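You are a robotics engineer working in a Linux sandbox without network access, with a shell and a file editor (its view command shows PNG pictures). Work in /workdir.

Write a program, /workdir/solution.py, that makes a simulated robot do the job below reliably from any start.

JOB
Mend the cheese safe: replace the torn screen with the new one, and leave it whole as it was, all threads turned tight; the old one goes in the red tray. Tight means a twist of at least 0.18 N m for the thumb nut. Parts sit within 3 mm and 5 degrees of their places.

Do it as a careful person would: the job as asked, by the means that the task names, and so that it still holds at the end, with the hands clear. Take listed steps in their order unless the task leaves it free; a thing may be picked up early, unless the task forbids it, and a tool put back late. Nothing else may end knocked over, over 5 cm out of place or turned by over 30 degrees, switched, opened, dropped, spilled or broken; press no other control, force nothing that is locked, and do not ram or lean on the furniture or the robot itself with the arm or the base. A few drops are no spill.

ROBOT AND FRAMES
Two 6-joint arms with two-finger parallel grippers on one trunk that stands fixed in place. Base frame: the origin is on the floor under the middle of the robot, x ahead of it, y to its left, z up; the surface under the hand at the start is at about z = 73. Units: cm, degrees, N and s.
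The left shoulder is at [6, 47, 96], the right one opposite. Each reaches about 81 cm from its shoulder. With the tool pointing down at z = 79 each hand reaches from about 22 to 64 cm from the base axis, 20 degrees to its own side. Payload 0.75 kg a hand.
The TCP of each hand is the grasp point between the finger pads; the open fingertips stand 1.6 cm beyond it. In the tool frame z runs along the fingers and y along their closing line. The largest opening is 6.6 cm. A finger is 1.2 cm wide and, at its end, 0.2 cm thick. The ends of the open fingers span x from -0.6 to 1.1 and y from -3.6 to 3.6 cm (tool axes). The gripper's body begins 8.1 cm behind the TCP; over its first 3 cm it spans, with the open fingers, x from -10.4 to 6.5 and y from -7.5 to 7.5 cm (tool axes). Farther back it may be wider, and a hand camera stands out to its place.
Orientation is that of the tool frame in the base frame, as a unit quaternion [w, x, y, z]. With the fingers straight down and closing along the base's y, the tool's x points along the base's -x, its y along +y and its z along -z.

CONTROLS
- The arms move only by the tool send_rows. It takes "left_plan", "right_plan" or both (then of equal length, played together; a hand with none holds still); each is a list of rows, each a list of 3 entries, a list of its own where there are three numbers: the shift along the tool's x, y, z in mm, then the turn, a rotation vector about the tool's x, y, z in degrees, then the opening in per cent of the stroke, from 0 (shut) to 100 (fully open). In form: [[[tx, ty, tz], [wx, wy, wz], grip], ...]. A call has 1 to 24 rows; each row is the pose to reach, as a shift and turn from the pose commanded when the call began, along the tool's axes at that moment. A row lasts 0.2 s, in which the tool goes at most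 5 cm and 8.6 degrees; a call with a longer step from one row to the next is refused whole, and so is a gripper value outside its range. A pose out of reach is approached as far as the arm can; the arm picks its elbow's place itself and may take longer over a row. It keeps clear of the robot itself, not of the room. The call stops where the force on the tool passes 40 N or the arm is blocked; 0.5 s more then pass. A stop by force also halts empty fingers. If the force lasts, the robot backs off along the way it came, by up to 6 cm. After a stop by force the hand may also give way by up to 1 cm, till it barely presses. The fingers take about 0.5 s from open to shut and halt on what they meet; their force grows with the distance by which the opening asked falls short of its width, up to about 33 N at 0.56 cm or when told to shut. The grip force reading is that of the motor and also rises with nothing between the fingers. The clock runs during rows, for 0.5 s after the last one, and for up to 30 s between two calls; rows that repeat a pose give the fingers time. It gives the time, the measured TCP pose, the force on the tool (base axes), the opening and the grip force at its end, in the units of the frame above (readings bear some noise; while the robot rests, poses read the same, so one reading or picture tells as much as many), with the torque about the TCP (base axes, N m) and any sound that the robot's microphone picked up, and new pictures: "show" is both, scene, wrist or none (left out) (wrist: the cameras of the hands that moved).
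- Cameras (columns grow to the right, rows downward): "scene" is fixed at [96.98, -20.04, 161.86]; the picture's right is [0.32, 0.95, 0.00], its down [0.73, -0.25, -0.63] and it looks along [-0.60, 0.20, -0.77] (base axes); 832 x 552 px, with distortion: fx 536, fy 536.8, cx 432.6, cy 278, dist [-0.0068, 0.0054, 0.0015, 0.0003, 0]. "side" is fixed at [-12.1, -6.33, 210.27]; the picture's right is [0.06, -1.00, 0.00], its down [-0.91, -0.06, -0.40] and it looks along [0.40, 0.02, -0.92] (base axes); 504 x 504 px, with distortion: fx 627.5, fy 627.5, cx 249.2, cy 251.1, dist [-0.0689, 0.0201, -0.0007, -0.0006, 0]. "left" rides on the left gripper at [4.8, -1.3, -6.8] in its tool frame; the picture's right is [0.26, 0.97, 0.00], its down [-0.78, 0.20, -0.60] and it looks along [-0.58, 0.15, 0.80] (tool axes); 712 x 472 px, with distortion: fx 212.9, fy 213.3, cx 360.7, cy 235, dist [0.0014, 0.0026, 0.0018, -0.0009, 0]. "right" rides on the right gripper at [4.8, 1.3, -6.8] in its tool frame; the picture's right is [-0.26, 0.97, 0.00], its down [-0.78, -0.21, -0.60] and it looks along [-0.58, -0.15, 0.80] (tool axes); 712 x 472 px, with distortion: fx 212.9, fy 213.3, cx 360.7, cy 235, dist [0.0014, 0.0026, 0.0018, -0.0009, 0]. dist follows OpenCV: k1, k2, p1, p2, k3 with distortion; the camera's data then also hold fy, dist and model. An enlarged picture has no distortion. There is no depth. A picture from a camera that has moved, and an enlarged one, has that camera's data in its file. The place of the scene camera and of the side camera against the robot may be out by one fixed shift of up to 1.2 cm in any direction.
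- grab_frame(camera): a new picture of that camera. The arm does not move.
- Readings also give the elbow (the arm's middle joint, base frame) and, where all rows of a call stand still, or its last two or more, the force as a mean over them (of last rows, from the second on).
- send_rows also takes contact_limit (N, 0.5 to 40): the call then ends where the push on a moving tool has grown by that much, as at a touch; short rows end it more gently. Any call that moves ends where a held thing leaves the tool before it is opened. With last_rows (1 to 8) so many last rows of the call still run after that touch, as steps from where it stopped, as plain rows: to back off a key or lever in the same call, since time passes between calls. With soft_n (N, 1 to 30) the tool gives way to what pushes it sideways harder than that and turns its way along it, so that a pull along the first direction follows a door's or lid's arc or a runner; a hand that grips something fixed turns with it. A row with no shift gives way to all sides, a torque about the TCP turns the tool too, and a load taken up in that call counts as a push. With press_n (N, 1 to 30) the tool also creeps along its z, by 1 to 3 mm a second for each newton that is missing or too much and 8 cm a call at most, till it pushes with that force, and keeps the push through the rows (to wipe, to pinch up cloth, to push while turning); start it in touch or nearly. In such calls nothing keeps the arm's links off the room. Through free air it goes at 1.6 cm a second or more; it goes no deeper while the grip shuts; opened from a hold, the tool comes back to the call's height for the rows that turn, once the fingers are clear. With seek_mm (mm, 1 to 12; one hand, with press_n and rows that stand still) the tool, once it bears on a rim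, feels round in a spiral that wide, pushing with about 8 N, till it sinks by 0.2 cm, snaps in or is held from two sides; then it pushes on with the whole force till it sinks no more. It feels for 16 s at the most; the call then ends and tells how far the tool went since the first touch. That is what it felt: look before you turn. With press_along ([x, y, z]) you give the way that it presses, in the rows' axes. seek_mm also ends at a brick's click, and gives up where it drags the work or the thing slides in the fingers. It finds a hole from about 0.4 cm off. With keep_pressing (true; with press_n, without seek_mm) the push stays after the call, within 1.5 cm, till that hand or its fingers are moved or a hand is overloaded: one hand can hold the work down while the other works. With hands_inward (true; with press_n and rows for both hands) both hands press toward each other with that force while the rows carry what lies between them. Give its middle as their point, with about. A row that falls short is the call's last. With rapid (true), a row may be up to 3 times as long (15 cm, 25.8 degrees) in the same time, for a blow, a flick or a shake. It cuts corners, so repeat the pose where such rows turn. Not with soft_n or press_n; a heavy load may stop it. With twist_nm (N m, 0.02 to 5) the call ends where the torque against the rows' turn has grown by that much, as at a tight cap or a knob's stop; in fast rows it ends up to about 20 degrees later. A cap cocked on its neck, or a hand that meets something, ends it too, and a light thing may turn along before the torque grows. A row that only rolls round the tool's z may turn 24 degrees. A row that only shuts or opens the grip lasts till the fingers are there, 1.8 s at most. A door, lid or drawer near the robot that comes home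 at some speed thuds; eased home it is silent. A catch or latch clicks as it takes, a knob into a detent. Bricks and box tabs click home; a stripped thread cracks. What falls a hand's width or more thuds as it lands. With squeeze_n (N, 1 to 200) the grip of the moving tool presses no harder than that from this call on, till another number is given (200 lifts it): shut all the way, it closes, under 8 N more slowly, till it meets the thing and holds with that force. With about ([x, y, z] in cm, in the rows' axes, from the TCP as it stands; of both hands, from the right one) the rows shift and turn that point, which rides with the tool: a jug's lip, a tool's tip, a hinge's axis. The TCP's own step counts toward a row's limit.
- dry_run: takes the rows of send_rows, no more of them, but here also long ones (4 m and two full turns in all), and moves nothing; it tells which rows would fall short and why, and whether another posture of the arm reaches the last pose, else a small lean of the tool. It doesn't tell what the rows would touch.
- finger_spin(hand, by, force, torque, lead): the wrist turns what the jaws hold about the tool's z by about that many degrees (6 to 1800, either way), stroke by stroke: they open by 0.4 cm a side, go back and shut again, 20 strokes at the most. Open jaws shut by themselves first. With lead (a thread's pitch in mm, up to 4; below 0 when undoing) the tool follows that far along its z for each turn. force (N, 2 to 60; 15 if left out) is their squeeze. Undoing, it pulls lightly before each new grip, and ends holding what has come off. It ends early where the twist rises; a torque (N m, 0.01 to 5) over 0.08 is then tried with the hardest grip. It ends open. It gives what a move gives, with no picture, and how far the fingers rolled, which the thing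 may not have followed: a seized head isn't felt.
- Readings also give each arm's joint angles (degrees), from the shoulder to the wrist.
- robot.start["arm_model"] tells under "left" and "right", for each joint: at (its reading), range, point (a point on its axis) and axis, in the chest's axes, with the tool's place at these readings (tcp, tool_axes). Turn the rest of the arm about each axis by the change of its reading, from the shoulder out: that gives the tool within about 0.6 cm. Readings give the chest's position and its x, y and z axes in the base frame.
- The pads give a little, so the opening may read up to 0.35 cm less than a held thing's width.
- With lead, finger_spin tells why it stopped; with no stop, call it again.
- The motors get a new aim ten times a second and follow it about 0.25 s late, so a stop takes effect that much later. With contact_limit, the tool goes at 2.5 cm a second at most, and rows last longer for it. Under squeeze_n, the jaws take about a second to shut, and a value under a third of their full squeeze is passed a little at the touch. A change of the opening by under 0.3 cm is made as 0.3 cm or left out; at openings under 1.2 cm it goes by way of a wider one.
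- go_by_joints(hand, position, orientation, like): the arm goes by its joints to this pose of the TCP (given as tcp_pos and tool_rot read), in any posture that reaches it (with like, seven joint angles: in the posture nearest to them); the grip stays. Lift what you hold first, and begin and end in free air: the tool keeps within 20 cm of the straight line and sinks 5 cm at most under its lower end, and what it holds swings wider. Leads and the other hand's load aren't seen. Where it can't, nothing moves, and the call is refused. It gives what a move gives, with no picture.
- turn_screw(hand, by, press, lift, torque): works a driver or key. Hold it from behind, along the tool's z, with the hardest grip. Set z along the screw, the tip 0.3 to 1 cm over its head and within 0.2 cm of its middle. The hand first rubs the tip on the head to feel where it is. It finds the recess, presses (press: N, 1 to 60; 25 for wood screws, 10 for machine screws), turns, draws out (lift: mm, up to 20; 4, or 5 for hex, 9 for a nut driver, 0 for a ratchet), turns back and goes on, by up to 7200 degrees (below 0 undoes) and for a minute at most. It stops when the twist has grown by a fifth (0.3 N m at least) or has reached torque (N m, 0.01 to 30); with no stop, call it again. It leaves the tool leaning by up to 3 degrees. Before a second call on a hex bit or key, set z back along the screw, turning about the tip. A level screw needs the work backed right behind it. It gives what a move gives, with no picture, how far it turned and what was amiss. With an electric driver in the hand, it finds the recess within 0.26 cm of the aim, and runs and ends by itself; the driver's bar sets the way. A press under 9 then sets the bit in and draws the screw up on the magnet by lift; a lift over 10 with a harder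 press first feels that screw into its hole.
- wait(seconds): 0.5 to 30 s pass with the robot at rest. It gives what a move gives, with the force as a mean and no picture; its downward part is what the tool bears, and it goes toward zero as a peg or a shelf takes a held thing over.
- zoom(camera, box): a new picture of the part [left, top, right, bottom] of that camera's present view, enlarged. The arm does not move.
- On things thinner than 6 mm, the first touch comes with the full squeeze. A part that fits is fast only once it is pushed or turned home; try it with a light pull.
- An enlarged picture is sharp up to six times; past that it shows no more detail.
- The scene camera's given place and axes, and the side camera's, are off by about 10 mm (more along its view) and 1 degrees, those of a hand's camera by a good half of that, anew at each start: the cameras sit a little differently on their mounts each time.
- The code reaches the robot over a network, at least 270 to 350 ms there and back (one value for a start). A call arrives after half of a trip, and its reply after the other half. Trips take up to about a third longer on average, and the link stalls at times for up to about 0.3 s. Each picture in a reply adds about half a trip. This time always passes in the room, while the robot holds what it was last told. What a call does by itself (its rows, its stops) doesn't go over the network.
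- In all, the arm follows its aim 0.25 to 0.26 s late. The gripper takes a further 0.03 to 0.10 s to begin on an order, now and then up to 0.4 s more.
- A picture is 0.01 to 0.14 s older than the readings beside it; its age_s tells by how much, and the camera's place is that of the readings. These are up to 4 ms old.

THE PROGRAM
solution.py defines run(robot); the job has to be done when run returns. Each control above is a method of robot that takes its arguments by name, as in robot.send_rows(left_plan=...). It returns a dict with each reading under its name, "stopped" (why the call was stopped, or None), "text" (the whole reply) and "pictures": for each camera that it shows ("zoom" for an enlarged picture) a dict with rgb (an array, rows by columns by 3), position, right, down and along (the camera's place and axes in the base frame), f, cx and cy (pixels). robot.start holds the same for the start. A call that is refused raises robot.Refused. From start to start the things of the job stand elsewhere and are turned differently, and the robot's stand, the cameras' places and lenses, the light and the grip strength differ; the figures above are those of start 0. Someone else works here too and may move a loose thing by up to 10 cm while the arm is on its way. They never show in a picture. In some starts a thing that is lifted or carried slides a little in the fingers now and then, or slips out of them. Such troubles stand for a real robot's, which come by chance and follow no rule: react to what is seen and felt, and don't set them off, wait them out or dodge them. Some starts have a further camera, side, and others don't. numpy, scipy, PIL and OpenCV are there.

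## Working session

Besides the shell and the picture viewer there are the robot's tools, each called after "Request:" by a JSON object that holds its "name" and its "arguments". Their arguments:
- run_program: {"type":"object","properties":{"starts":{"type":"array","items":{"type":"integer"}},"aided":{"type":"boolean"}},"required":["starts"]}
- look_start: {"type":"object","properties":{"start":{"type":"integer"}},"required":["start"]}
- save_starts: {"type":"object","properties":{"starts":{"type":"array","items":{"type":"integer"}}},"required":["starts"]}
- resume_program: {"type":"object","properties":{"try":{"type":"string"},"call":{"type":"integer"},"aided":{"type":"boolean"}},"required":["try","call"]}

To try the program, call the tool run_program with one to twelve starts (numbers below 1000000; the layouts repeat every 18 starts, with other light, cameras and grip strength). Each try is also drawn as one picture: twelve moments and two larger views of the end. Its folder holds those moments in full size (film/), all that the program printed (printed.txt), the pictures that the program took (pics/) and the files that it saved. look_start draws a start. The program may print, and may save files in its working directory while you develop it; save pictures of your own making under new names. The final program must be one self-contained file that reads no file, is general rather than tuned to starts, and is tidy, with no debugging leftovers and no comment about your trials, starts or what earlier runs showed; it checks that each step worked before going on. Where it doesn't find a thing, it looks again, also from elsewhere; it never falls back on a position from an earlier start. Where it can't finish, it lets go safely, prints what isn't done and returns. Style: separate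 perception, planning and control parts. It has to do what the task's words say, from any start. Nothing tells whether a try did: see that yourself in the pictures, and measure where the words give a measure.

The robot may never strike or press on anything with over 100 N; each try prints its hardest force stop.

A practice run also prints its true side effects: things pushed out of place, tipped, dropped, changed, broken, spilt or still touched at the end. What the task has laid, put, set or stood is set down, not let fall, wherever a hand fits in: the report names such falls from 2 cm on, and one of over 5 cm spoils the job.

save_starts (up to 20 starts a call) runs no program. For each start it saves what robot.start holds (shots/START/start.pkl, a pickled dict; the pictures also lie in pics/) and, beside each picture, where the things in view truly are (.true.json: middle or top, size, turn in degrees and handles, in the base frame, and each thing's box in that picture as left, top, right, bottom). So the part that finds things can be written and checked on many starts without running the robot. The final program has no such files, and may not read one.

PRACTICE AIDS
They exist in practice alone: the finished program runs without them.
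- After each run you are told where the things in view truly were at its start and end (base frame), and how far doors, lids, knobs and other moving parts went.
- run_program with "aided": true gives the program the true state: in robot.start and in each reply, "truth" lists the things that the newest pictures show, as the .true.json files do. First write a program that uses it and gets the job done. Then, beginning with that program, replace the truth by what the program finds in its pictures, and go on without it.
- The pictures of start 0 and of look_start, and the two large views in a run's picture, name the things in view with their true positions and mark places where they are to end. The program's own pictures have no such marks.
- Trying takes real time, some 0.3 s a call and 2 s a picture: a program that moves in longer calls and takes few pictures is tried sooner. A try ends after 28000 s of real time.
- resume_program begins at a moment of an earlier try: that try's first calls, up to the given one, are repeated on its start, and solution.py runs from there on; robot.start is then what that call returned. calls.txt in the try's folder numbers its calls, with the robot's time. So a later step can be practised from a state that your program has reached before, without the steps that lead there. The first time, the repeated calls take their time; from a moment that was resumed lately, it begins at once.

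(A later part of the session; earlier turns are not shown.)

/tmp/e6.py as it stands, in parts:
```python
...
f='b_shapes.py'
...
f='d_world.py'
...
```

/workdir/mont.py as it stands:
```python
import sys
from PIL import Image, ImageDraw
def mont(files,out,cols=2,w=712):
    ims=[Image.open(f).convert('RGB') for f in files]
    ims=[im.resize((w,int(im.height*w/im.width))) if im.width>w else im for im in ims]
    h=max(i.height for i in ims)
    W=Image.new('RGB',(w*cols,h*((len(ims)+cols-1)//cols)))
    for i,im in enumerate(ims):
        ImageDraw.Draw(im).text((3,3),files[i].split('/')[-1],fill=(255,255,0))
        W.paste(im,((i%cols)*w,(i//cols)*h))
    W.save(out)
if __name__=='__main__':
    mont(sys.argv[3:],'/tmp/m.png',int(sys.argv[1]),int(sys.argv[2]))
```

```bash
cd /workdir && P=runs/051_start305/pics; python mont.py 3 560 $P/302_*.png $P/311_*.png $P/312_*.png $P/324_*.png $P/325_*.png $P/334_*.png $P/390_*.png $P/391_*.png $P/466_*.png; awk '$1>=462 && $1<=530' runs/051_start305/calls.txt | cut -c1-60 | tr '\n' ';'; cat src/h_crew.py
```

```text
462 1062.5 s grab_frame;463 1062.9 s grab_frame;464 1066.0 s send_rows;465 1066.3 s grab_frame;466 1066.8 s grab_frame;467 1070.7 s wait;468 1074.5 s send_rows;469 1074.8 s grab_frame;470 1075.3 s grab_frame;471 1080.5 s send_rows;472 1086.3 s send_rows;473 1091.1 s send_rows;474 1091.4 s grab_frame;475 1091.9 s grab_frame;476 1093.4 s send_rows;477 1099.0 s send_rows;478 1100.7 s send_rows;479 1101.0 s grab_frame;480 1101.5 s grab_frame;481 1102.0 s grab_frame;482 1104.5 s send_rows;483 1104.9 s grab_frame;484 1107.0 s send_rows;485 1107.2 s grab_frame;486 1108.6 s send_rows;487 1109.6 s send_rows;488 1111.2 s send_rows;489 1111.6 s grab_frame;490 1113.1 s send_rows;491 1115.5 s send_rows;492 1121.2 s send_rows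;493 1122.4 s send_rows;494 1124.0 s send_rows;495 1124.3 s grab_frame;496 1124.8 s grab_frame;497 1132.9 s send_rows;498 1136.9 s send_rows;499 1137.2 s grab_frame;500 1137.7 s grab_frame;501 1143.4 s send_rows;502 1143.7 s grab_frame;503 1144.2 s grab_frame;504 1152.9 s send_rows;505 1158.1 s send_rows;506 1158.4 s grab_frame;507 1159.0 s grab_frame;508 1160.6 s send_rows;509 1160.9 s grab_frame;510 1161.4 s grab_frame;511 1163.5 s send_rows;512 1163.8 s grab_frame;513 1164.2 s grab_frame;514 1172.5 s send_rows;515 1172.8 s grab_frame;516 1173.3 s grab_frame;517 1179.4 s send_rows;518 1179.8 s grab_frame;519 1180.2 s grab_frame;520 1188.6 s send_rows;521 1188.9 s grab_frame;522 1189.4 s grab_frame;523 1195.8 s send_rows;524 1196.1 s grab_frame;525 1196.6 s grab_frame;526 1203.0 s send_rows;527 1203.3 s grab_frame;528 1203.8 s grab_frame;529 1210.1 s send_rows;530 1210.4 s grab_frame;class Moved(Trouble):
    """A thing is not where it was last seen."""

    def __init__(self, name):
        super().__init__(f"the {name} is not where it was")
        self.name = name


class Crew:
    """Both arms with their eyes: getting about, finding things, taking them and putting them down."""
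    AWAY = shift(z=-100)
    DRAGGED = (1.3, 1.3, 1.3, 8, 8, 8)

    def __init__(self, robot):
        self.robot, self.world = robot, World(robot.start)
        self.plan = Planner(self.world)
        self.arms = {side: Arm(robot, self.world, side) for side in OTHER}
        self.watchers = []
        for side, arm in self.arms.items():
            arm.partner = self.arms[OTHER[side]]

    def look(self, camera):
        return self.world.picture(camera, self.robot.grab_frame(camera=camera)["pictures"][camera])

    def travel(self, side, pose):
        if norm(step_of(inv(pose) @ self.arms[side].pose) / (1, 1, 1, 4, 4, 4)) > 1.5:
            path = self.plan.route(side, pose)
            if path is None:
                raise Trouble(f"there is no clear way for the {side} arm")
            self.arms[side].follow(path)

    def retire(self, *sides, swing=0):
        """Bring hands to rest, the empty ones wide open, so that their cameras see the most."""
        for side in sides or OTHER:
            self.travel(side, self.plan.rest(side, swing))
            if not self.arms[side].loaded:
                self.arms[side].open_to(WIDEST)

    def withdraw(self, side):
        """Let go of anything that is not being carried, and draw the hand up clear of everything."""
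        arm = self.arms[side]
        if not arm.loaded and arm.grip == 0 and not arm.empty:
            arm.open_to(arm.opening + 1.5)
        way = self.plan.way_out(side)
        if norm(way[:3, 3] - arm.pose[:3, 3]) > 1:
            arm.go(way, 0.7, free=False)

    def regard(self, side, target, distance, **ways):
        """Point a hand's camera at a place. Returns its picture, or None if the arm cannot get there."""
        path = self.plan.view(side, target, distance, **ways)
        if path is None:
            return None
        self.arms[side].follow(path)
        return self.look(side)

    # -------------------------------------------------------------------- finding things

    def survey(self, swing=0):
        """Pictures of the whole table from all cameras."""
        self.retire(swing=swing)
        return [Survey(self.world, self.look(camera)) for camera in self.world.cameras]

    def find(self, name, shape, areas, spread=on_table(2, 5), hints=()):
        """Search for a thing at any hinted places, then in the areas that are given for some levels."""
        self.world.put(name, "table", self.AWAY, np.zeros(6), shape)
        if any(self.inspect(name, place, spread) for place in hints):
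            return
        for swing in (0, 25, -25):
            for place in likely_places(self.survey(swing), shape, areas)[:3]:
                if self.inspect(name, place, spread):
                    return
                areas = {level: area & ~near(place[:3, 3], 3) for level, area in areas.items()}
        raise Trouble(f"the {name} was not found")

    def views(self, name):
        """Pictures of a thing from close by, from one side after another. A nut is looked at from lower and closer."""
        world, (half, height), small = self.world, extent(self.world.shape(name)), self.world.shape(name) is NUT
        leans, distances = np.roll(range(10, 61, 5), -4 * small), (4,) * small + (8, 14, 24)
        past = moved(world.shape("safe").bulk, world.pose("safe")) if world.root(name) != "safe" else []
        for swing in (0, 40, -40, 75):
            pose = world.pose(name)
            middle = apply(pose, (0, 0, height * (0.85 if tilt(pose) < 20 else 0.5)))
            sides = sorted(self.plan.by_distance(middle), key=lambda side: self.arms[side].loaded)
            for side, distance in product(sides, distances):
                self.retire(OTHER[side])
                bearings = [self.plan.bearing(side, middle) + turn for turn in (swing, -swing, swing / 2, 0)]
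                picture = self.regard(side, middle, distance + half, bearings=bearings, leans=leans, past=past)
                if picture:
                    yield picture
                    break

    def inspect(self, name, place, spread):
        """Whether a thing is at or near a place. It has to lie the same way in two views in a row.

        A nut, or the safe with its nuts, also fits well in wrong poses, so all of their poses are compared.
        """
        world, shape, level, before = self.world, self.world.shape(name), place[2, 3], None
        enough = 1.0 if shape is NUT or shape is SHUT_SAFE else 0.7
        world.put(name, "table", place @ shape.rests[0], spread)
        for picture in self.views(name):
            if before is None:
                places = [Survey(world, picture, name).best_place(shape, near(place[:3, 3], 12), level)[1], place]
                world.put(name, "table", places[0] @ shape.rests[0], spread)
                if picture.camera not in world.gains:
                    world.balance(picture)
            else:
                places = [footing(before, shape, level)]
            places = [world.landed(each, name) for each in places]
            guesses = [("table", each @ rest, spread, shape, each, True) for each in places for rest in shape.rests]
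            seen, = world.choose(name, [picture], [(True,)] * (before is not None) + guesses, enough)
            if not seen or seen.share < 0.6:
                break
            if before is not None and alike(before, world.within("table", name), shape):
                return True
            before = world.within("table", name)
        world.put(name, "table", self.AWAY, np.zeros(6))
        return False

    def confirm(self, picture, name):
        """Make sure that a thing is where it should be, or at least the safe that holds it."""
        root, seen = self.world.root(name), self.world.recheck(picture, name)
        if not (seen[-1] or (root == "safe" and seen[0] and seen[0].count > 80)):
            raise Moved(root)

    # -------------------------------------------------------------------- taking and putting

    def approach(self, side, name, grip, opening):
        """Bring an open hand down round a thing. `grip` gives the hand's pose from the thing's."""
        arm = self.arms[side]

        def target(height=0.0):
            return shift(z=height) @ grip(self.world.pose(name))

        arm.open_to(opening)
        self.travel(side, self.plan.overhead(side, target(), target(7)[2, 3]))
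        self.confirm(self.look(side), name)
        arm.go(target(2.8), 1.5)
        self.confirm(self.look(side), name)
        arm.go(target(), 0.7)
        self.confirm(self.look(side), name)
        arm.settle(target(), 0.15, 0.15, 3)

    def grasp(self, side, name, width):
        arm = self.arms[side]
        arm.shut()
        NOTE("grasp", name, side, arm.opening, arm.reading("grip_force"))
        if not width - 0.45 < arm.opening < width + 0.25:
            arm.open_to(width + 2)
            raise Moved(name)
        arm.loaded = True
        self.world.hold(name, side, self.world.within(side, name), (0.15, 0.2, 0.15, 1.5, 1.5, 1.5))
        self.world.observe(self.look(side), name)
        self.world.belief.loosen(side + " play", World.JOINT_PLAY)

    def lift(self, side, name, grip, width):
        """Take a thing and lift it clear. `grip` gives the hand's pose from the thing's."""
        arm = self.arms[side]
        self.retire(OTHER[side])
        self.approach(side, name, grip, width + 2)
        self.grasp(side, name, width)
        arm.draw_up(Planner.LIFT, 0.4)
        self.feel(side, name)
        arm.go(self.plan.overhead(side, arm.pose, arm.pose[2, 3] + 2), 1.0)

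    def feel(self, side, name):
        """See how a held thing lies in the hand, a screen also from afar. Returns the hand's picture."""
        cameras = [side] + ["scene"] * (self.world.shape(name) is SCREEN)
        pictures = [self.look(camera) for camera in cameras]
        self.world.track_held(name, pictures)
        return pictures[0]

    def holding(self, side, name, place):
        """The hand's pose that puts what it holds at `place`."""
        return place @ self.world.within(name, side)

    def set_down(self, side, name, place, grip=None):
        """Put what a hand holds on the table, as it is seen to lie in the hand or by a given grip. Then draw up."""
        arm, world, shape = self.arms[side], self.world, self.world.shape(name)

        def target(height):
            return shift(z=height) @ (self.holding(side, name, place) if grip is None else place @ grip)

        NOTE("park", name, place[:3, 3])
        self.retire(OTHER[side])
        self.travel(side, target(6))
        self.feel(side, name)
        arm.go(target(1.2), 1.2)
        self.feel(side, name)
        arm.go(target(-0.15), 0.3, free=False)
        spot = footing(world.within("table", name), shape, 0)
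        arm.open_to(arm.opening + 2)
        world.put(name, "table", spot @ shape.rests[0], on_table(0.3, 2 * (shape is not NUT)), pivot=spot)
        arm.rise(6, 1.0)

    # -------------------------------------------------------------------- fitting things into the safe

    def watch(self, side, name):
        """See how a held thing stands on the safe, and return its pose there."""
        world, pictures = self.world, [self.look(camera) for camera in (side, *self.watchers)]
        for picture in pictures[:-1]:
            world.observe(picture, "safe")
        self.confirm(pictures[-1], "safe")
        world.track_held(name, pictures)
        for picture in pictures * (name + " stud" in world.things):
            world.observe(picture, name + " stud")
        return world.within("safe", name)

    def over_safe(self, side, name, place, height=0.0):
        """The hand's pose that puts what it holds at some height over a place on the safe."""
        return shift(z=height) @ self.holding(side, name, self.world.pose("safe") @ place)

    def present(self, side, name, place, outside=0.0):
        """Bring a held thing over a place on the safe, and the other hand to where it sees that most nearly face on."""
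        world, watcher, half = self.world, OTHER[side], max(extent(self.world.shape(name))[0], 4)
        beside = shift(*outside * place[:2, 3] / max(norm(place[:2, 3]), 1)) @ place
        above, self.watchers, change = self.over_safe(side, name, beside), [], self.plan.setbacks % 3
        self.retire(watcher)
        self.travel(side, self.plan.overhead(side, above, above[2, 3] + 3))
        self.feel(side, name)
        middle, face = (world.pose("safe") @ place)[:3, 3] - (0, 0, 0.4 * half), (world.pose("safe") @ place)[:3, 0]
        bearing = self.plan.bearing(watcher, middle)
        swings = ((-35, 35), (25, -25), (-45, 15))[change]
        for swing in sorted(swings, key=lambda swing: abs(rot_z(bearing + swing)[:, 0] @ face)):
            bearings = [bearing + turn for turn in (swing, swing / 2, 0)]
            path = self.plan.view(watcher, middle, 9 + 1.2 * half + 1.5 * change, bearings, (60, 50, 40))
            if path:
                self.arms[watcher].follow(path)
                self.watchers = [watcher]
                self.watch(side, name)
        for stop in (beside, place)[not outside:]:
            self.arms[side].go(self.over_safe(side, name, stop, 1.4), 0.6)
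            self.watch(side, name)

    def coax(self, side, name, places):
        """Take a held thing through poses on the safe. Returns the hand's last aim."""
        poses = [self.plan.swung(side, self.over_safe(side, name, place), -0.8, 12) for place in places]
        self.arms[side].send(self.arms[side].commands_for(poses), free=False)
        return poses[-1]

    def fit_in(self, side, name, mouth, fitting):
        """Feel a held part into the mouth of its place, one end after the other, each in ever lower sweeps."""
        def offsets():
            return apply(inv(mouth) @ self.world.within("safe", name), fitting.ends) - fitting.ends

        def within_reach(end):
            tilted = mouth @ with_ends(fitting, sweep(fitting, end, False, 0.6, 0)[-1])
            return self.plan.reaches(side, [self.over_safe(side, name, tilted)], spare=-0.4)

        heights, lead, entered, level = (0.6, 0.3, -0.1, -0.35, -0.55), self.plan.setbacks % 2, False, 0
        stood = self.world.pose("safe")
        for count in range(45):
            lead = next((end for end in (lead, 1 - lead) if entered or within_reach(end)), None)
            if lead is None:
                raise Trouble(f"the {name} lies too far askew in the hand")
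            aims, first = sweep(fitting, lead, entered, heights[level], count), offsets()
            first[:, 2] = np.maximum(first[:, 2], aims[0, :, 2])
            aim = self.coax(side, name, [mouth @ with_ends(fitting, ends) for ends in (first, first, *aims)])
            self.watch(side, name)
            height = offsets()[(lead + entered) % 2, 2]
            NOTE("felt", name, lead, entered, heights[level], (offsets() - aims[-1]).ravel())
            self.arms[side].make_up(aim, max(height - heights[level], 0) * (-0.28 < height < 0.25))
            NOTE("ends", offsets().ravel())
            low = offsets()[:, 2] < -0.28 + 0.13 * entered * (np.arange(2) == lead)
            astray = (abs(offsets()[:, :2]) > fitting.slack).any(1)
            inside = low & ~astray
            if inside.all():
                return
            if abs(offsets()).max() > 2.6 or norm(step_of(inv(stood) @ self.world.pose("safe")) / self.DRAGGED) > 1:
                break
            if inside.any() != entered or (low & astray).any():
                entered, level = inside.any(), int(not (low & astray).any())
            else:
                level = (level + 1) % len(heights)
                lead = lead if level else 1 - lead
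            lead = int(inside.argmax()) if entered else lead
        raise Trouble(f"the {name} would not go into its place")

    def push_home(self, side, name, seat):
        """Slide a part that has entered its place down to its seat, in stages."""
        height = (inv(seat) @ self.world.within("safe", name))[2, 3]
        stages = np.linspace(height, -0.3, int(height / 3.2) + 2)
        for top, bottom in zip(stages, stages[1:]):
            self.coax(side, name, raised(seat, *np.linspace(top, bottom, 10)[1:]))
            found = inv(seat) @ self.watch(side, name)
            NOTE("pushed", bottom, step_of(found), self.arms[side].reading("force"))
            if found[2, 3] > max(bottom + 0.9, 0.35):
                raise Trouble(f"the {name} has jammed")

Traceback (most recent call last):
  File "/workdir/mont.py", line 13, in <module>
    mont(sys.argv[3:],'/tmp/m.png',int(sys.argv[1]),int(sys.argv[2]))
    ~~~~^^^^^^^^^^^^^^^^^^^^^^^^^^^^^^^^^^^^^^^^^^^^^^^^^^^^^^^^^^^^^
  File "/workdir/mont.py", line 4, in mont
    ims=[Image.open(f).convert('RGB') for f in files]
         ~~~~~~~~~~^^^
FileNotFoundError: [Errno 2] No such file or directory: 'runs/051_start305/pics/302_*.png'
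```

View /tmp/m.png

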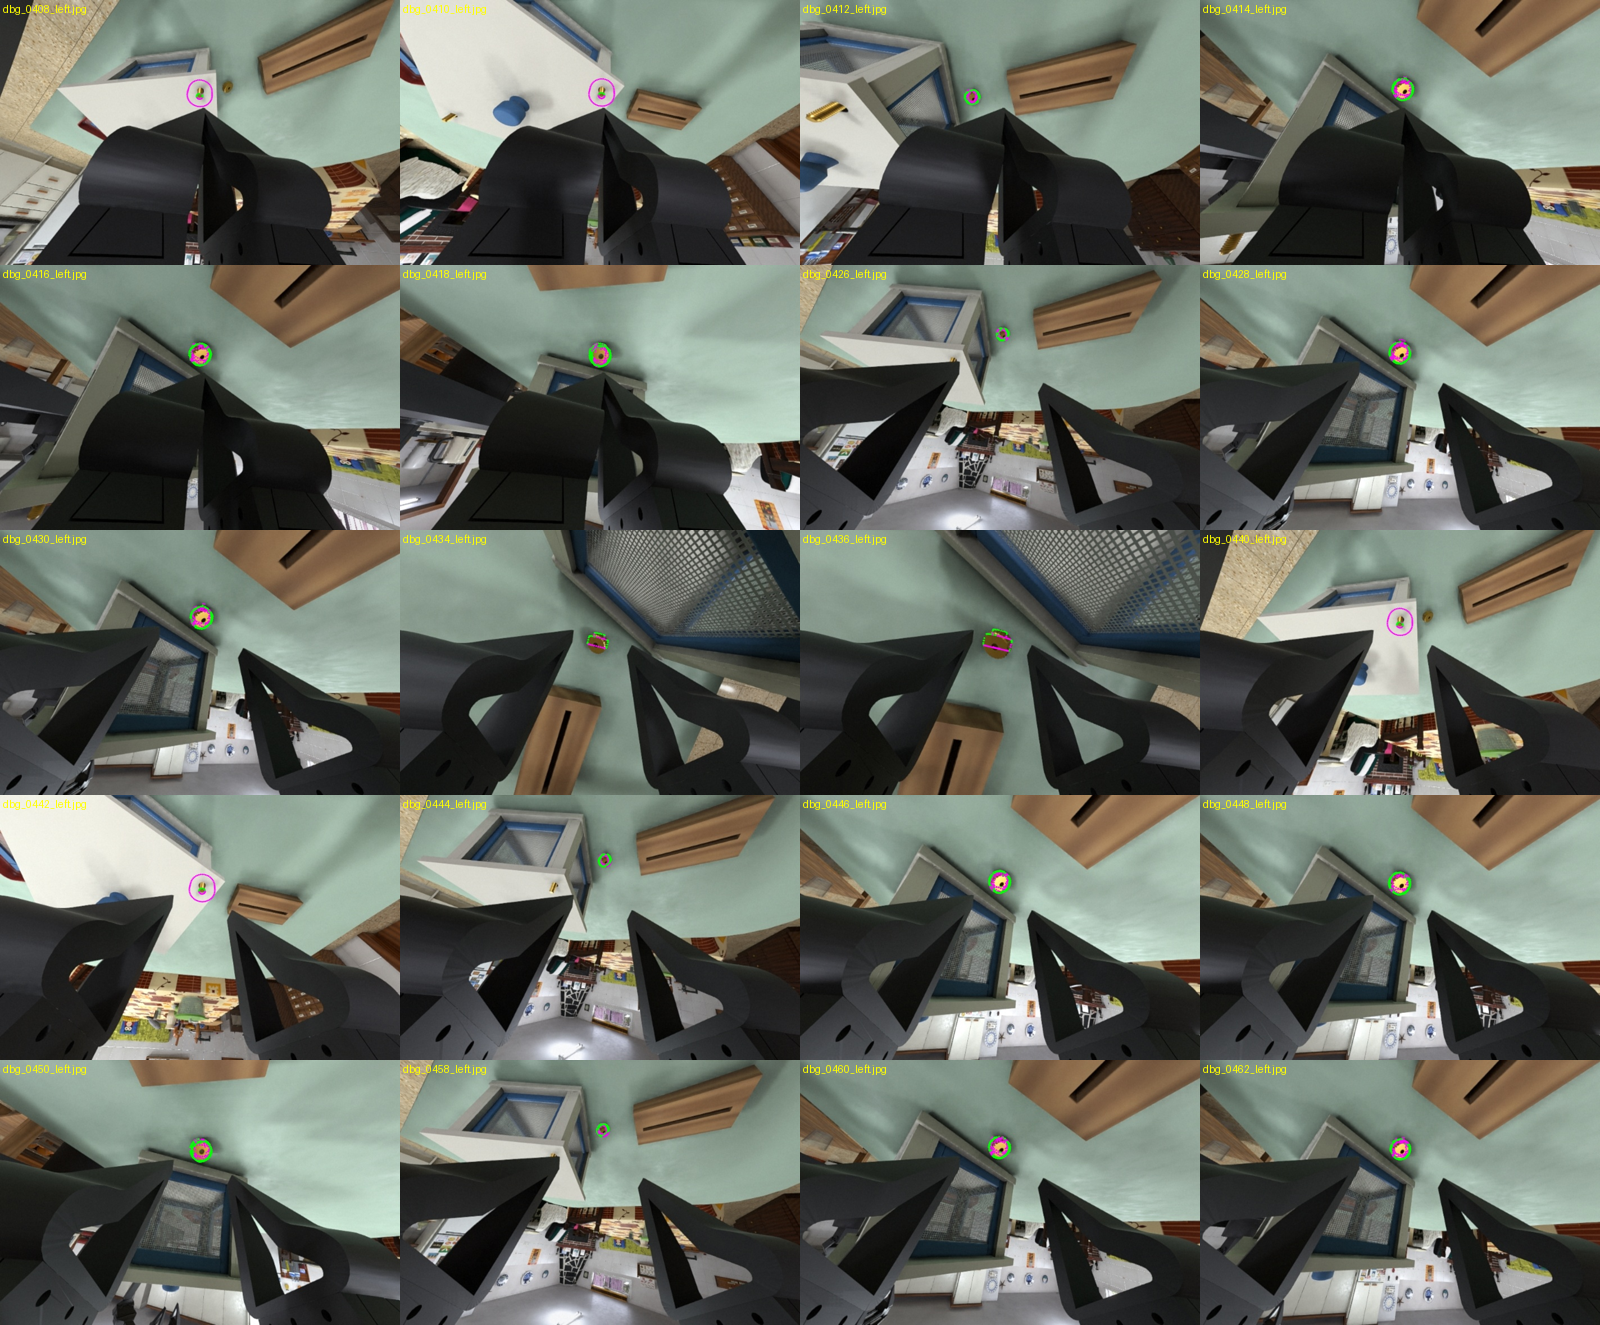

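```bash
cd /workdir && P=runs/051_start305/pics; ls $P | grep png | awk -F_ '$1>295 && $1<530' | sed 's/.png//' | tr '\n' ' '
```

```text
297_left 298_scene 299_left 300_scene 303_left 304_scene 307_left 308_right 309_scene 311_right 313_right 315_right 320_right 321_scene 324_right 325_right 326_scene 327_right 335_right 337_right 342_left 345_left 347_left 349_left 352_left 353_scene 355_left 356_scene 358_left 359_scene 361_left 362_right 365_left 366_right 368_left 369_right 371_left 372_right 374_left 375_right 378_left 379_right 381_left 382_right 384_left 385_right 387_left 388_right 390_left 391_right 394_left 395_right 397_left 398_right 400_left 401_right 403_left 404_right 406_left 407_right 409_left 410_right 412_left 413_right 416_left 417_right 419_left 420_right 422_left 423_right 425_left 426_right 428_left 429_right 431_left 432_right 435_left 436_right 438_left 439_right 441_left 442_right 444_left 445_right 447_left 448_right 450_left 451_right 453_left 454_right 457_left 458_right 460_left 461_right 463_left 464_right 466_left 467_right 469_left 470_right 472_left 473_right 475_left 476_right 478_left 479_right 482_left 483_right 485_left 486_right 488_left 489_right 491_left 492_right 494_left 495_right 497_left 498_right 500_left 501_right 504_left 505_right 507_left 508_right 510_left 511_right 513_left 514_right 517_left 518_scene 522_left 523_scene 527_left 528_right 529_scene 
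```

```bash
cd /workdir && P=runs/051_start305/pics; python mont.py 3 560 $P/345_left.png $P/352_left.png $P/366_right.png $P/379_right.png $P/391_right.png $P/407_right.png $P/448_right.png $P/486_right.png $P/514_right.png $P/513_left.png $P/527_left.png $P/528_right.png
```

```text
(no output)
```

View /tmp/m.png

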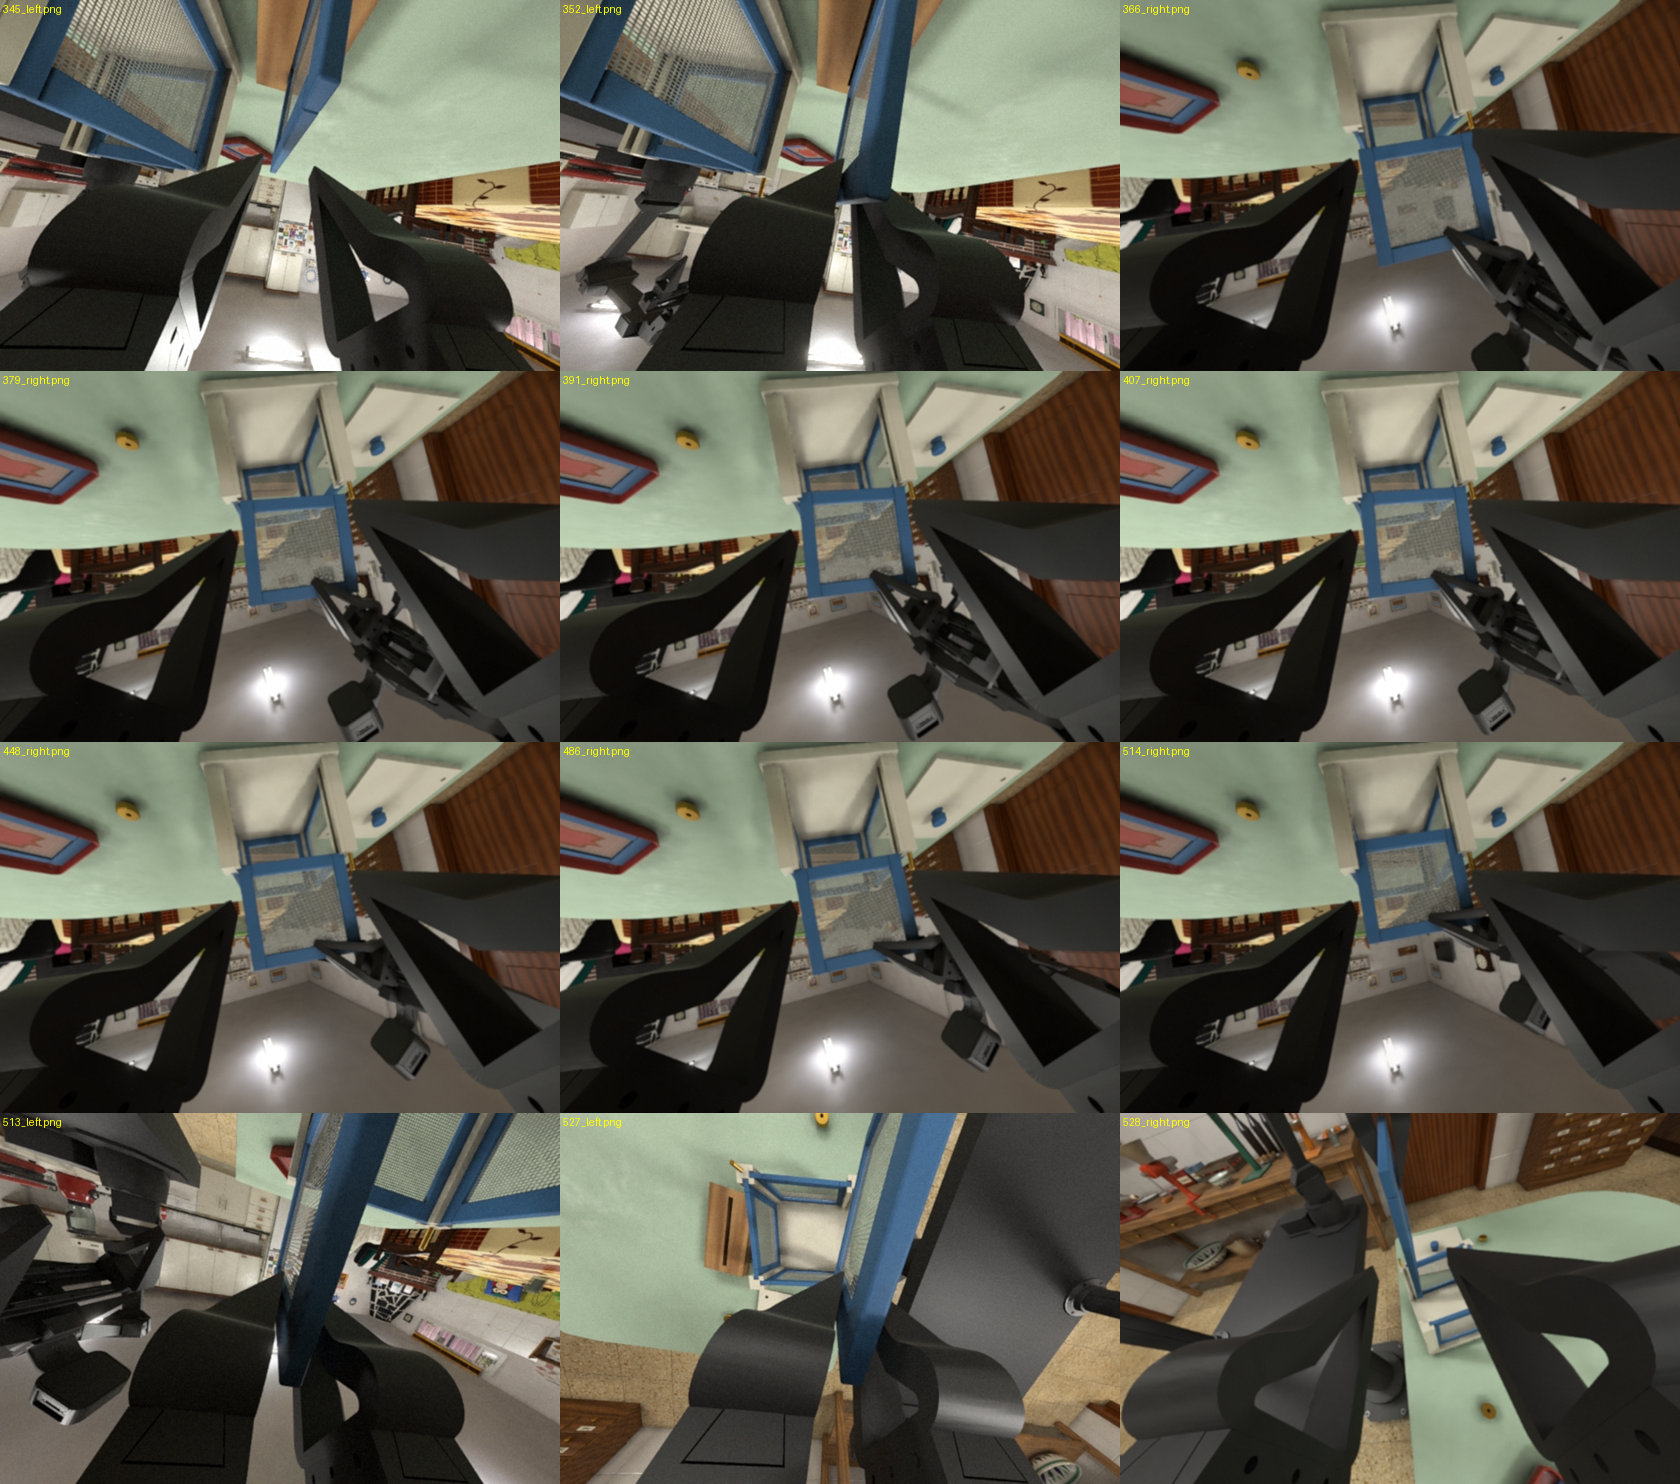

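```bash
cd /workdir && python - <<'E'
import os,re,glob
for d in sorted(glob.glob('runs/051_start*')):
    ps=sorted((int(f.split('_')[0]),f.split('_')[1][:-4]) for f in os.listdir(d+'/pics') if f.endswith('.png'))
    m=dict(ps)
    ho=[(n,m[n][0]) for n in m if n>60 and {m.get(n),m.get(n+1)}=={'left','right'} and m.get(n+2)=='scene' and m.get(n+4)==m.get(n+1) and m.get(n+6)==m.get(n+1)]
    waits=[l.split()[1] for l in open(d+'/calls.txt') if ' wait' in l]
    print(d[-3:],'handovers',ho,'setbacks',waits)
E
grep -h "nip" runs/041_start2*/printed.txt | head -12 | cut -c1-200; ls runs | grep -c . ; ls runs/041_start230
```

```text
300 handovers [(302, 'l')] setbacks []
301 handovers [(311, 'l')] setbacks ['1042.6']
302 handovers [(324, 'l')] setbacks []
303 handovers [(278, 'l')] setbacks []
304 handovers [(393, 'l')] setbacks []
305 handovers [(307, 'l'), (527, 'l')] setbacks ['1070.7']
306 handovers [(363, 'l')] setbacks []
307 handovers [(338, 'l')] setbacks ['1279.0']
308 handovers [(299, 'l')] setbacks []
309 handovers [(299, 'l')] setbacks []
310 handovers [(299, 'l')] setbacks ['1186.9']
311 handovers [(301, 'l')] setbacks []
197
calls.txt
ck_0.pkl
ck_1.pkl
ck_2.pkl
ck_3.pkl
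ck_4.pkl
ck_5.pkl
ck_6.pkl
ck_7.pkl
ck_8.pkl
ck_9.pkl
dbg_0008_left.jpg
dbg_0010_left.jpg
dbg_0012_left.jpg
dbg_0014_left.jpg
dbg_0016_left.jpg
dbg_0018_left.jpg
dbg_0020_left.jpg
dbg_0022_left.jpg
dbg_0024_left.jpg
dbg_0027_right.jpg
dbg_0029_right.jpg
dbg_0031_right.jpg
dbg_0033_right.jpg
dbg_0035_right.jpg
dbg_0037_right.jpg
dbg_0039_right.jpg
dbg_0041_scene.jpg
dbg_0042_side.jpg
dbg_0048_left.jpg
dbg_0050_left.jpg
dbg_0057_right.jpg
dbg_0059_right.jpg
dbg_0061_scene.jpg
dbg_0062_side.jpg
dbg_0069_right.jpg
dbg_0074_left.jpg
dbg_0076_left.jpg
dbg_0078_left.jpg
dbg_0082_left.jpg
dbg_0085_left.jpg
dbg_0090_left.jpg
dbg_0094_left.jpg
dbg_0098_left.jpg
dbg_0103_left.jpg
dbg_0107_left.jpg
dbg_0112_left.jpg
dbg_0116_left.jpg
dbg_0120_left.jpg
dbg_0123_left.jpg
dbg_0129_left.jpg
dbg_0133_left.jpg
dbg_0137_left.jpg
dbg_0143_left.jpg
dbg_0149_left.jpg
dbg_0151_left.jpg
dbg_0158_left.jpg
dbg_0160_left.jpg
dbg_0162_left.jpg
dbg_0166_left.jpg
dbg_0169_left.jpg
dbg_0174_right.jpg
dbg_0176_right.jpg
dbg_0178_right.jpg
dbg_0179_right.jpg
dbg_0182_right.jpg
dbg_0185_right.jpg
dbg_0188_right.jpg
dbg_0191_right.jpg
dbg_0194_right.jpg
dbg_0197_right.jpg
dbg_0200_right.jpg
dbg_0203_right.jpg
dbg_0206_right.jpg
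dbg_0209_right.jpg
dbg_0212_right.jpg
dbg_0215_right.jpg
dbg_0218_right.jpg
dbg_0221_right.jpg
dbg_0224_right.jpg
dbg_0226_right.jpg
dbg_0232_right.jpg
dbg_0234_right.jpg
dbg_0236_right.jpg
dbg_0240_right.jpg
dbg_0245_left.jpg
dbg_0247_left.jpg
dbg_0249_left.jpg
dbg_0251_left.jpg
dbg_0254_left.jpg
dbg_0257_left.jpg
dbg_0259_left.jpg
dbg_0263_left.jpg
dbg_0265_left.jpg
dbg_0267_left.jpg
dbg_0269_left.jpg
dbg_0272_left.jpg
dbg_0275_left.jpg
dbg_0277_left.jpg
dbg_0279_left.jpg
dbg_0281_left.jpg
dbg_0283_left.jpg
dbg_0284_scene.jpg
dbg_0285_left.jpg
dbg_0286_scene.jpg
dbg_0288_left.jpg
dbg_0289_scene.jpg
dbg_0292_left.jpg
dbg_0293_right.jpg
dbg_0294_scene.jpg
dbg_0296_right.jpg
dbg_0298_right.jpg
dbg_0301_right.jpg
dbg_0306_right.jpg
dbg_0307_scene.jpg
dbg_0310_right.jpg
dbg_0311_right.jpg
dbg_0312_scene.jpg
dbg_0313_right.jpg
dbg_0321_right.jpg
dbg_0323_right.jpg
dbg_0325_right.jpg
dbg_0330_left.jpg
dbg_0332_left.jpg
dbg_0334_left.jpg
dbg_0336_left.jpg
dbg_0338_left.jpg
dbg_0339_scene.jpg
dbg_0341_left.jpg
dbg_0342_scene.jpg
dbg_0344_left.jpg
dbg_0345_scene.jpg
dbg_0347_left.jpg
dbg_0348_right.jpg
dbg_0350_left.jpg
dbg_0351_right.jpg
dbg_0353_left.jpg
dbg_0354_right.jpg
dbg_0356_left.jpg
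dbg_0357_right.jpg
dbg_0359_left.jpg
dbg_0360_right.jpg
dbg_0362_left.jpg
dbg_0363_right.jpg
dbg_0365_left.jpg
dbg_0366_right.jpg
dbg_0368_left.jpg
dbg_0369_right.jpg
dbg_0371_left.jpg
dbg_0372_right.jpg
dbg_0374_left.jpg
dbg_0375_right.jpg
dbg_0377_left.jpg
dbg_0378_right.jpg
dbg_0380_left.jpg
dbg_0381_right.jpg
dbg_0383_left.jpg
dbg_0384_right.jpg
dbg_0386_left.jpg
dbg_0387_right.jpg
dbg_0389_left.jpg
dbg_0390_right.jpg
dbg_0392_left.jpg
dbg_0393_right.jpg
dbg_0395_left.jpg
dbg_0396_right.jpg
dbg_0398_left.jpg
dbg_0399_right.jpg
dbg_0401_left.jpg
dbg_0402_right.jpg
dbg_0404_left.jpg
dbg_0405_right.jpg
dbg_0408_left.jpg
dbg_0412_left.jpg
dbg_0414_left.jpg
dbg_0416_left.jpg
dbg_0418_left.jpg
dbg_0421_left.jpg
dbg_0424_left.jpg
dbg_0426_left.jpg
dbg_0427_right.jpg
dbg_0430_left.jpg
dbg_0431_right.jpg
dbg_0433_left.jpg
dbg_0434_right.jpg
dbg_0436_left.jpg
dbg_0437_right.jpg
dbg_0439_left.jpg
dbg_0440_right.jpg
dbg_0442_left.jpg
dbg_0443_right.jpg
dbg_0445_left.jpg
dbg_0446_right.jpg
dbg_0448_left.jpg
dbg_0449_right.jpg
dbg_0451_left.jpg
dbg_0452_right.jpg
dbg_0454_left.jpg
dbg_0455_right.jpg
dbg_0457_left.jpg
dbg_0458_right.jpg
dbg_0461_left.jpg
dbg_0467_right.jpg
dbg_0469_right.jpg
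dbg_0471_right.jpg
dbg_0473_right.jpg
dbg_0475_right.jpg
dbg_0480_right.jpg
dbg_0482_right.jpg
dbg_0492_left.jpg
dbg_0495_right.jpg
dbg_0504_right.jpg
dbg_0506_right.jpg
dbg_0508_right.jpg
dbg_0510_right.jpg
dbg_0519_right.jpg
dbg_0521_right.jpg
dbg_0524_left.jpg
dbg_0526_left.jpg
dbg_0530_right.jpg
dbg_0540_right.jpg
dbg_0543_left.jpg
dbg_0552_right.jpg
dbg_0554_right.jpg
dbg_0556_right.jpg
dbg_0565_right.jpg
dbg_0567_right.jpg
dbg_0569_right.jpg
dbg_0571_right.jpg
dbg_0574_right.jpg
dbg_0576_right.jpg
dbg_0586_right.jpg
dbg_0589_left.jpg
dbg_0598_right.jpg
dbg_0600_right.jpg
dbg_0603_right.jpg
dbg_0606_right.jpg
dbg_0609_left.jpg
dbg_0611_left.jpg
dbg_0620_right.jpg
dbg_0622_right.jpg
dbg_0624_right.jpg
dbg_0626_right.jpg
dbg_0629_right.jpg
dbg_0631_right.jpg
dbg_0641_right.jpg
dbg_0644_left.jpg
dbg_0653_right.jpg
dbg_0655_right.jpg
dbg_0657_right.jpg
dbg_0660_right.jpg
dbg_0662_right.jpg
dbg_0664_right.jpg
dbg_0674_right.jpg
dbg_0676_right.jpg
dbg_0678_right.jpg
film.png
log.txt
ops.pkl
picidx.txt
pics
printed.txt
solution.py
```

```bash
cd /workdir && sed -n 1,135p src/f_plan.py; cat dev/stub.py; sed -n 1,80p dev/harness.py
```

```text
# ======================================================================== planning

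class Bulk:
    """Placed solids, merged for quick distance tests."""

    def __init__(self, placed):
        pairs = [(pose, solid) for pose, solids in placed for solid in solids]
        self.points = np.vstack([apply(pose, solid.wire) for pose, solid in pairs]).astype(np.float32)
        most = max(len(solid.planes) for _, solid in pairs)
        self.planes = np.stack([np.resize(solid.planes, (most, 4)) @ inv(pose) for pose, solid in pairs], 1)

    def distance(self, pose, points):
        """A lower bound on the distance to points that are given in a frame at `pose`."""
        planes = (self.planes @ pose).astype(np.float32)
        return float((planes[..., :3] @ points.T + planes[..., 3:]).max(0).min())

    def gap(self, pose, other):
        """How far this bulk, put at `pose`, stays from another."""
        return min(other.distance(pose, self.points), self.distance(inv(pose), other.points))


def upright_grip(height, deep, yaw, lean):
    """A hand's pose on an upright part: the pads at `height`, the fingertips `deep` below that."""
    aside, corner = 0.2 + abs(lean) / 400, 0.78 if lean > 0 else -0.23
    reach = (deep - (corner - aside) * np.sin(np.radians(lean))) / np.cos(np.radians(lean))
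    return frame(pointing(yaw, lean), (0, 0, height)) @ shift(-aside, 0, reach - FINGER_END)


def nut_grip(yaw, lean, raised=0.0):
    return upright_grip(NUT_MIDDLE, 0.7 + np.clip(raised, 0, 0.3), yaw, lean)


def lying_nut_grip(nut, yaw, lean):
    """A hand's pose on a nut, however that lies."""
    return shift(*apply(nut, (0, 0, NUT_MIDDLE))) @ upright_grip(0, 0.6 if tilt(nut) < 135 else 0.35, yaw, lean)


def knob_grip(yaw, lean):
    return upright_grip(KNOB_MIDDLE, 1.1, yaw, lean)


def bar_grip(along, lean, roll):
    """A hand's pose on a screen's top bar."""
    return frame(pointing(90, lean) @ rot_z(roll), (0, along, SCREEN_TALL - 0.75)) @ shift(z=1.25 - FINGER_END)


SIDE_GRIPS = [frame(rot([90 * way, 0, 0]), (0, 0, SCREEN_TALL / 2)) @ shift(z=SCREEN_HALF - SCREEN_TALL)
              @ bar_grip(0, 0, roll) for way in (-1, 1) for roll in (0, 180)]


# How a part is felt into place: the two ends that have to enter, how far they are swept across and along the line
# between them, how far the first is drawn in along that line, how much higher the second is held meanwhile, and how
# far off in x and y an end may seem that truly is in. A nut's two ends are as good as one.
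Fitting = namedtuple("Fitting", "ends across along inset rake slack")
NUT_FITTING = Fitting(np.array([(0, y, 0) for y in span(0.01)]), 0.27, 0.27, 0, 0, (0.45, 0.45))
ROOF_FITTING = Fitting(np.array([(*stud[:2, 3], 0) for stud in STUDS]), 0.28, 0.28, 0, 1.1, (0.7, 0.7))
SCREEN_FITTING = Fitting(np.array([(0, y, 0) for y in span(SCREEN_HALF)]), 0.35, 0, 0.22, 1.1, (0.33, 0.55))


def with_ends(fitting, offsets):
    """The pose that shifts a part's two ends by the given offsets."""
    half = fitting.ends[0]
    return frame(rot(np.degrees(np.cross(half, offsets[0] - offsets[1])) / (2 * half @ half)), np.mean(offsets, 0))


def sweep(fitting, lead, entered, height, count):
    """Row by row, the offsets of a part's ends while the leading end, or after it the other, is swept at a height.

    The sweeps begin at another side each time, and grow wider when many have been needed.
    """
    along = fitting.ends[lead] / norm(fitting.ends[lead])
    across, rows = np.cross(along, UP), np.minimum(np.arange(1, 23), 20)[:, None]
    swell = np.minimum(1, 1.2 * np.sin(rows * np.pi / 20))
    x, y = np.clip(count / 12 + 0.6, 1, 1.6) * swell * [wave(0.8 * rows + 2.1 * count) for wave in (np.sin, np.cos)]
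    if entered:
        both = (0.6 * fitting.along * y + 0.8 * fitting.inset * np.minimum(1, 2 * swell)) * along
        ends = [both - 0.6 * UP, both + 1.15 * fitting.across * x * across + height * UP]
    else:
        both = fitting.across * x * across + (fitting.along * y - fitting.inset) * along + height * UP
        ends = [both, both + fitting.rake * UP]
    return np.roll(np.stack(ends, 1), lead, 1)


def raised(pose, *heights):
    return [shift(z=height) @ pose for height in heights]


def under_hand(pose):
    """The height of the lowest point of an open hand."""
    return min(apply(pose, solid.corners)[:, 2].min() for solid in hand(4.5).bulk)


def longest_run(flags):
    """The slice of the longest run of true values."""
    edges = np.flatnonzero(np.diff(np.r_[0, flags, 0].astype(int))).reshape(-1, 2)
    return slice(*max(edges, key=np.ptp, default=(0, 0)))


Strokes = namedtuple("Strokes", "side lean yaws helper")
# Where a screen stands: the poses that it may have, its lift, what is around it, and the reach that is to be spared.
Stand = namedtuple("Stand", "poses lift around spare")


class Planner:
    """Chooses grips, places and routes that the arms can reach without meeting anything."""
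    REACH, LIFT = 59.3, 3.6

    def __init__(self, world):
        self.world = world
        self.bare, self.setbacks = None, 0

    def bearing(self, side, point):
        return heading(point - self.world.arms[side].shoulder)

    def by_distance(self, point):
        """The arms, the nearer one first."""
        return sorted(self.world.arms, key=lambda side: norm(point - self.world.arms[side].shoulder))

    def posture(self, side, pose, spare=0.0):
        """The joint angles for a pose, or None where the arm cannot take it well, with some reach to spare."""
        arm = self.world.arms[side]
        if not 22 < arm.stretch(pose) < self.REACH - spare:
            return None
        joints = arm.posture(pose)
        margin = 8 + 5 * min(spare, 0)
        within = (joints > arm.limits[:, 0] + margin) & (joints < arm.limits[:, 1] - margin)
        return joints if within.all() and joints[4] > 18 and abs(joints[3]) < 100 else None

    def reaches(self, side, poses, spare=0.0):
        """Whether an arm can go through the poses without turning its wrist round."""
        postures = []
        for pose in poses:
            postures.append(self.posture(side, pose, spare))
            if postures[-1] is None or abs(postures[-1] - postures[0]).max() > 120:
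                return False
import sys; sys.path.insert(0,'/workdir/dev')
from harness import *
def run(robot):
    auto(robot)
"development only: logging, checkpoints, truth"
import core,time,os,pickle,copy,sys,traceback,re
from core import *
LOG=open('log.txt','a',buffering=1)
def log(*a): print(*a,file=LOG)
CUR={}
class Tap:
    "counts calls and keeps the newest truth"
    def __init__(s,robot):
        s._r=robot; s.start=robot.start; s.Refused=robot.Refused; s.n=0; s.truth=robot.start.get('truth'); s.t=robot.start.get('time_s',0); s.t0=time.time(); CUR['robot']=s
    def __getattr__(s,name):
        if name.startswith('_'): raise AttributeError(name)
        f=getattr(s._r,name)
        def call(**kw):
            s.n+=1; r=f(**kw)
            if r.get('truth'): s.truth=r['truth']
            s.t=r.get('time_s',s.t)
            for c in r.get('pictures') or {}: open('picidx.txt','a').write(f'{s.n} {c}\n')
            extra={k:v for k,v in r.items() if not k.startswith(('left','right','chest','stopped in')) and k not in('stops so far','text','truth','pictures','time_s','arm_model','taken') and v and name!='zoom'}
            if extra: log(f'  !! call {s.n} {name}',extra)
            return r
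        return call
    def __reduce__(s): return (type(None),())
    def tr(s,*names): return ' '.join(f"[{t['name']} {t.get('centre')} {t.get('yaw')} {t.get('tilt')}]" for t in s.truth or [] if t['name'] in names)
last=[None]; SAVE=[True]
def _trace(*a): last[0]=a
def _seen(p,n,f,st,su):
    k=getattr(p,'k',None) or CUR['robot'].n; p.k=k
    log(f'     see {k} {p.camera} {n} {f.share:.2f} {f.count} {st} chi {su:.1f}')
    if SAVE[0]:
        a=last[0]; pts=a[2].points
        p.dbg=draw(p,apply(f.pose,pts),a[3],im=getattr(p,'dbg',None))
        cv2.imwrite(f'dbg_{k:04d}_{p.camera}.jpg',p.dbg[...,::-1])
def _note(*a):
    r=CUR['robot']
    if a[0] in('hover','ends') and r.truth and 'world' in CUR:
        W=CUR['world']; h=[n for sd in OTHER for n in W.held(sd)][0]; tn={'roof':'safe roof','new screen':'new screen'}.get(h,'thumb nut'); mid={'roof':2,'new screen':6.45}.get(h,.8)
        sf=get(r.truth,'cheese safe'); bel=apply(W.pose(h),(0,0,mid))-apply(W.pose('safe'),(0,0,8.8))
        if sf and get(r.truth,tn): a+=('visionerr',min((bel-(np.array(t['centre'])-sf[0]['centre']) for t in get(r.truth,tn)),key=norm))
    log(f'n{r.n} t{r.t}',*[round(float(x),2) if isinstance(x,float) else x for x in a])
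core.TRACE=_trace; core.SEEN=_seen; core.NOTE=NOTE=_note
def rep(A,tag=''):
    log(f"{tag} n{A.robot.n} t{A.robot.t} P{A.pose[:3,3]} F{A.reading('force')} Tq{A.reading('wrist_torque')} o{A.opening} g{A.reading('grip_force')} q{A.joints}")
OPS=[None]; DEPTH=[0]
def _rec(cls,name):
    f=getattr(cls,name)
    def g(s,*a,**k):
        top=DEPTH[0]==0 and OPS[0] is not None and s in (CUR.get('world'),getattr(CUR.get('world'),'belief',None))
        DEPTH[0]+=1
        try: r=f(s,*a,**k)
        finally: DEPTH[0]-=1
        if top:
            R=CUR['robot']; b=a
            if name=='picture': r.k=R.n; b=(a[0],R.n)
            elif a and isinstance(a[0],Picture): b=(a[0].k,)+a[1:]
            elif name in('track_held','choose'): b=(a[0],[p.k for p in a[1]])+a[2:]
            P_(OPS[0]).dump((name,b,k,dict(CUR['world'].openings),R.n,R.truth if name=='picture' else None)); OPS[0].flush()
        return r
    setattr(cls,name,g)
for _n in 'put hold reshape forget moved_to picture balance observe track_held choose recheck'.split(): _rec(World,_n)
_rec(Belief,'loosen')
def record(job):
    CUR['world']=job.world; OPS[0]=open('ops.pkl','wb'); P_(OPS[0]).dump(job.world)
def replay(run,hook=None,last=1e9,ck=None):
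    f=open(f'/workdir/runs/{run}/ops.pkl','rb'); W=U_(f).load(); P=pics(run); got={}; n0=-1
    if ck is not None: n0,job=load(f'{run}/ck_{ck}'); W=job.world
    class R: n=0; t=0; truth=None
    CUR['robot']=R
    while True:
        try: name,a,k,W.openings,R.n,th=U_(f).load()
        except EOFError: return W
        if R.n>last: return W
        if R.n<n0 or R.n==n0 and not (name=='put' and 'stud' in a[0]): continue
        if name=='picture': R.truth=th; got={a[1]:W.picture(a[0],P[a[1]][1]()),**dict(list(got.items())[:5])}; got[a[1]].k=a[1]; r=got[a[1]]
        elif name=='track_held' and isinstance(a[0],int): a=(a[1],[a[0]]); r=W.track_held(a[0],[got[a[1][0]]])
        elif name in('track_held','choose'): r=getattr(W,name)(a[0],[got[i] for i in a[1]],*a[2:],**k)
        elif name in('balance','observe','recheck'): r=getattr(W,name)(got[a[0]],*a[1:],**k)
        else: r=getattr(W.belief if name=='loosen' else W,name)(*a,**k)
        if hook: hook(W,R,name,a,r)
class P_(pickle.Pickler):
```

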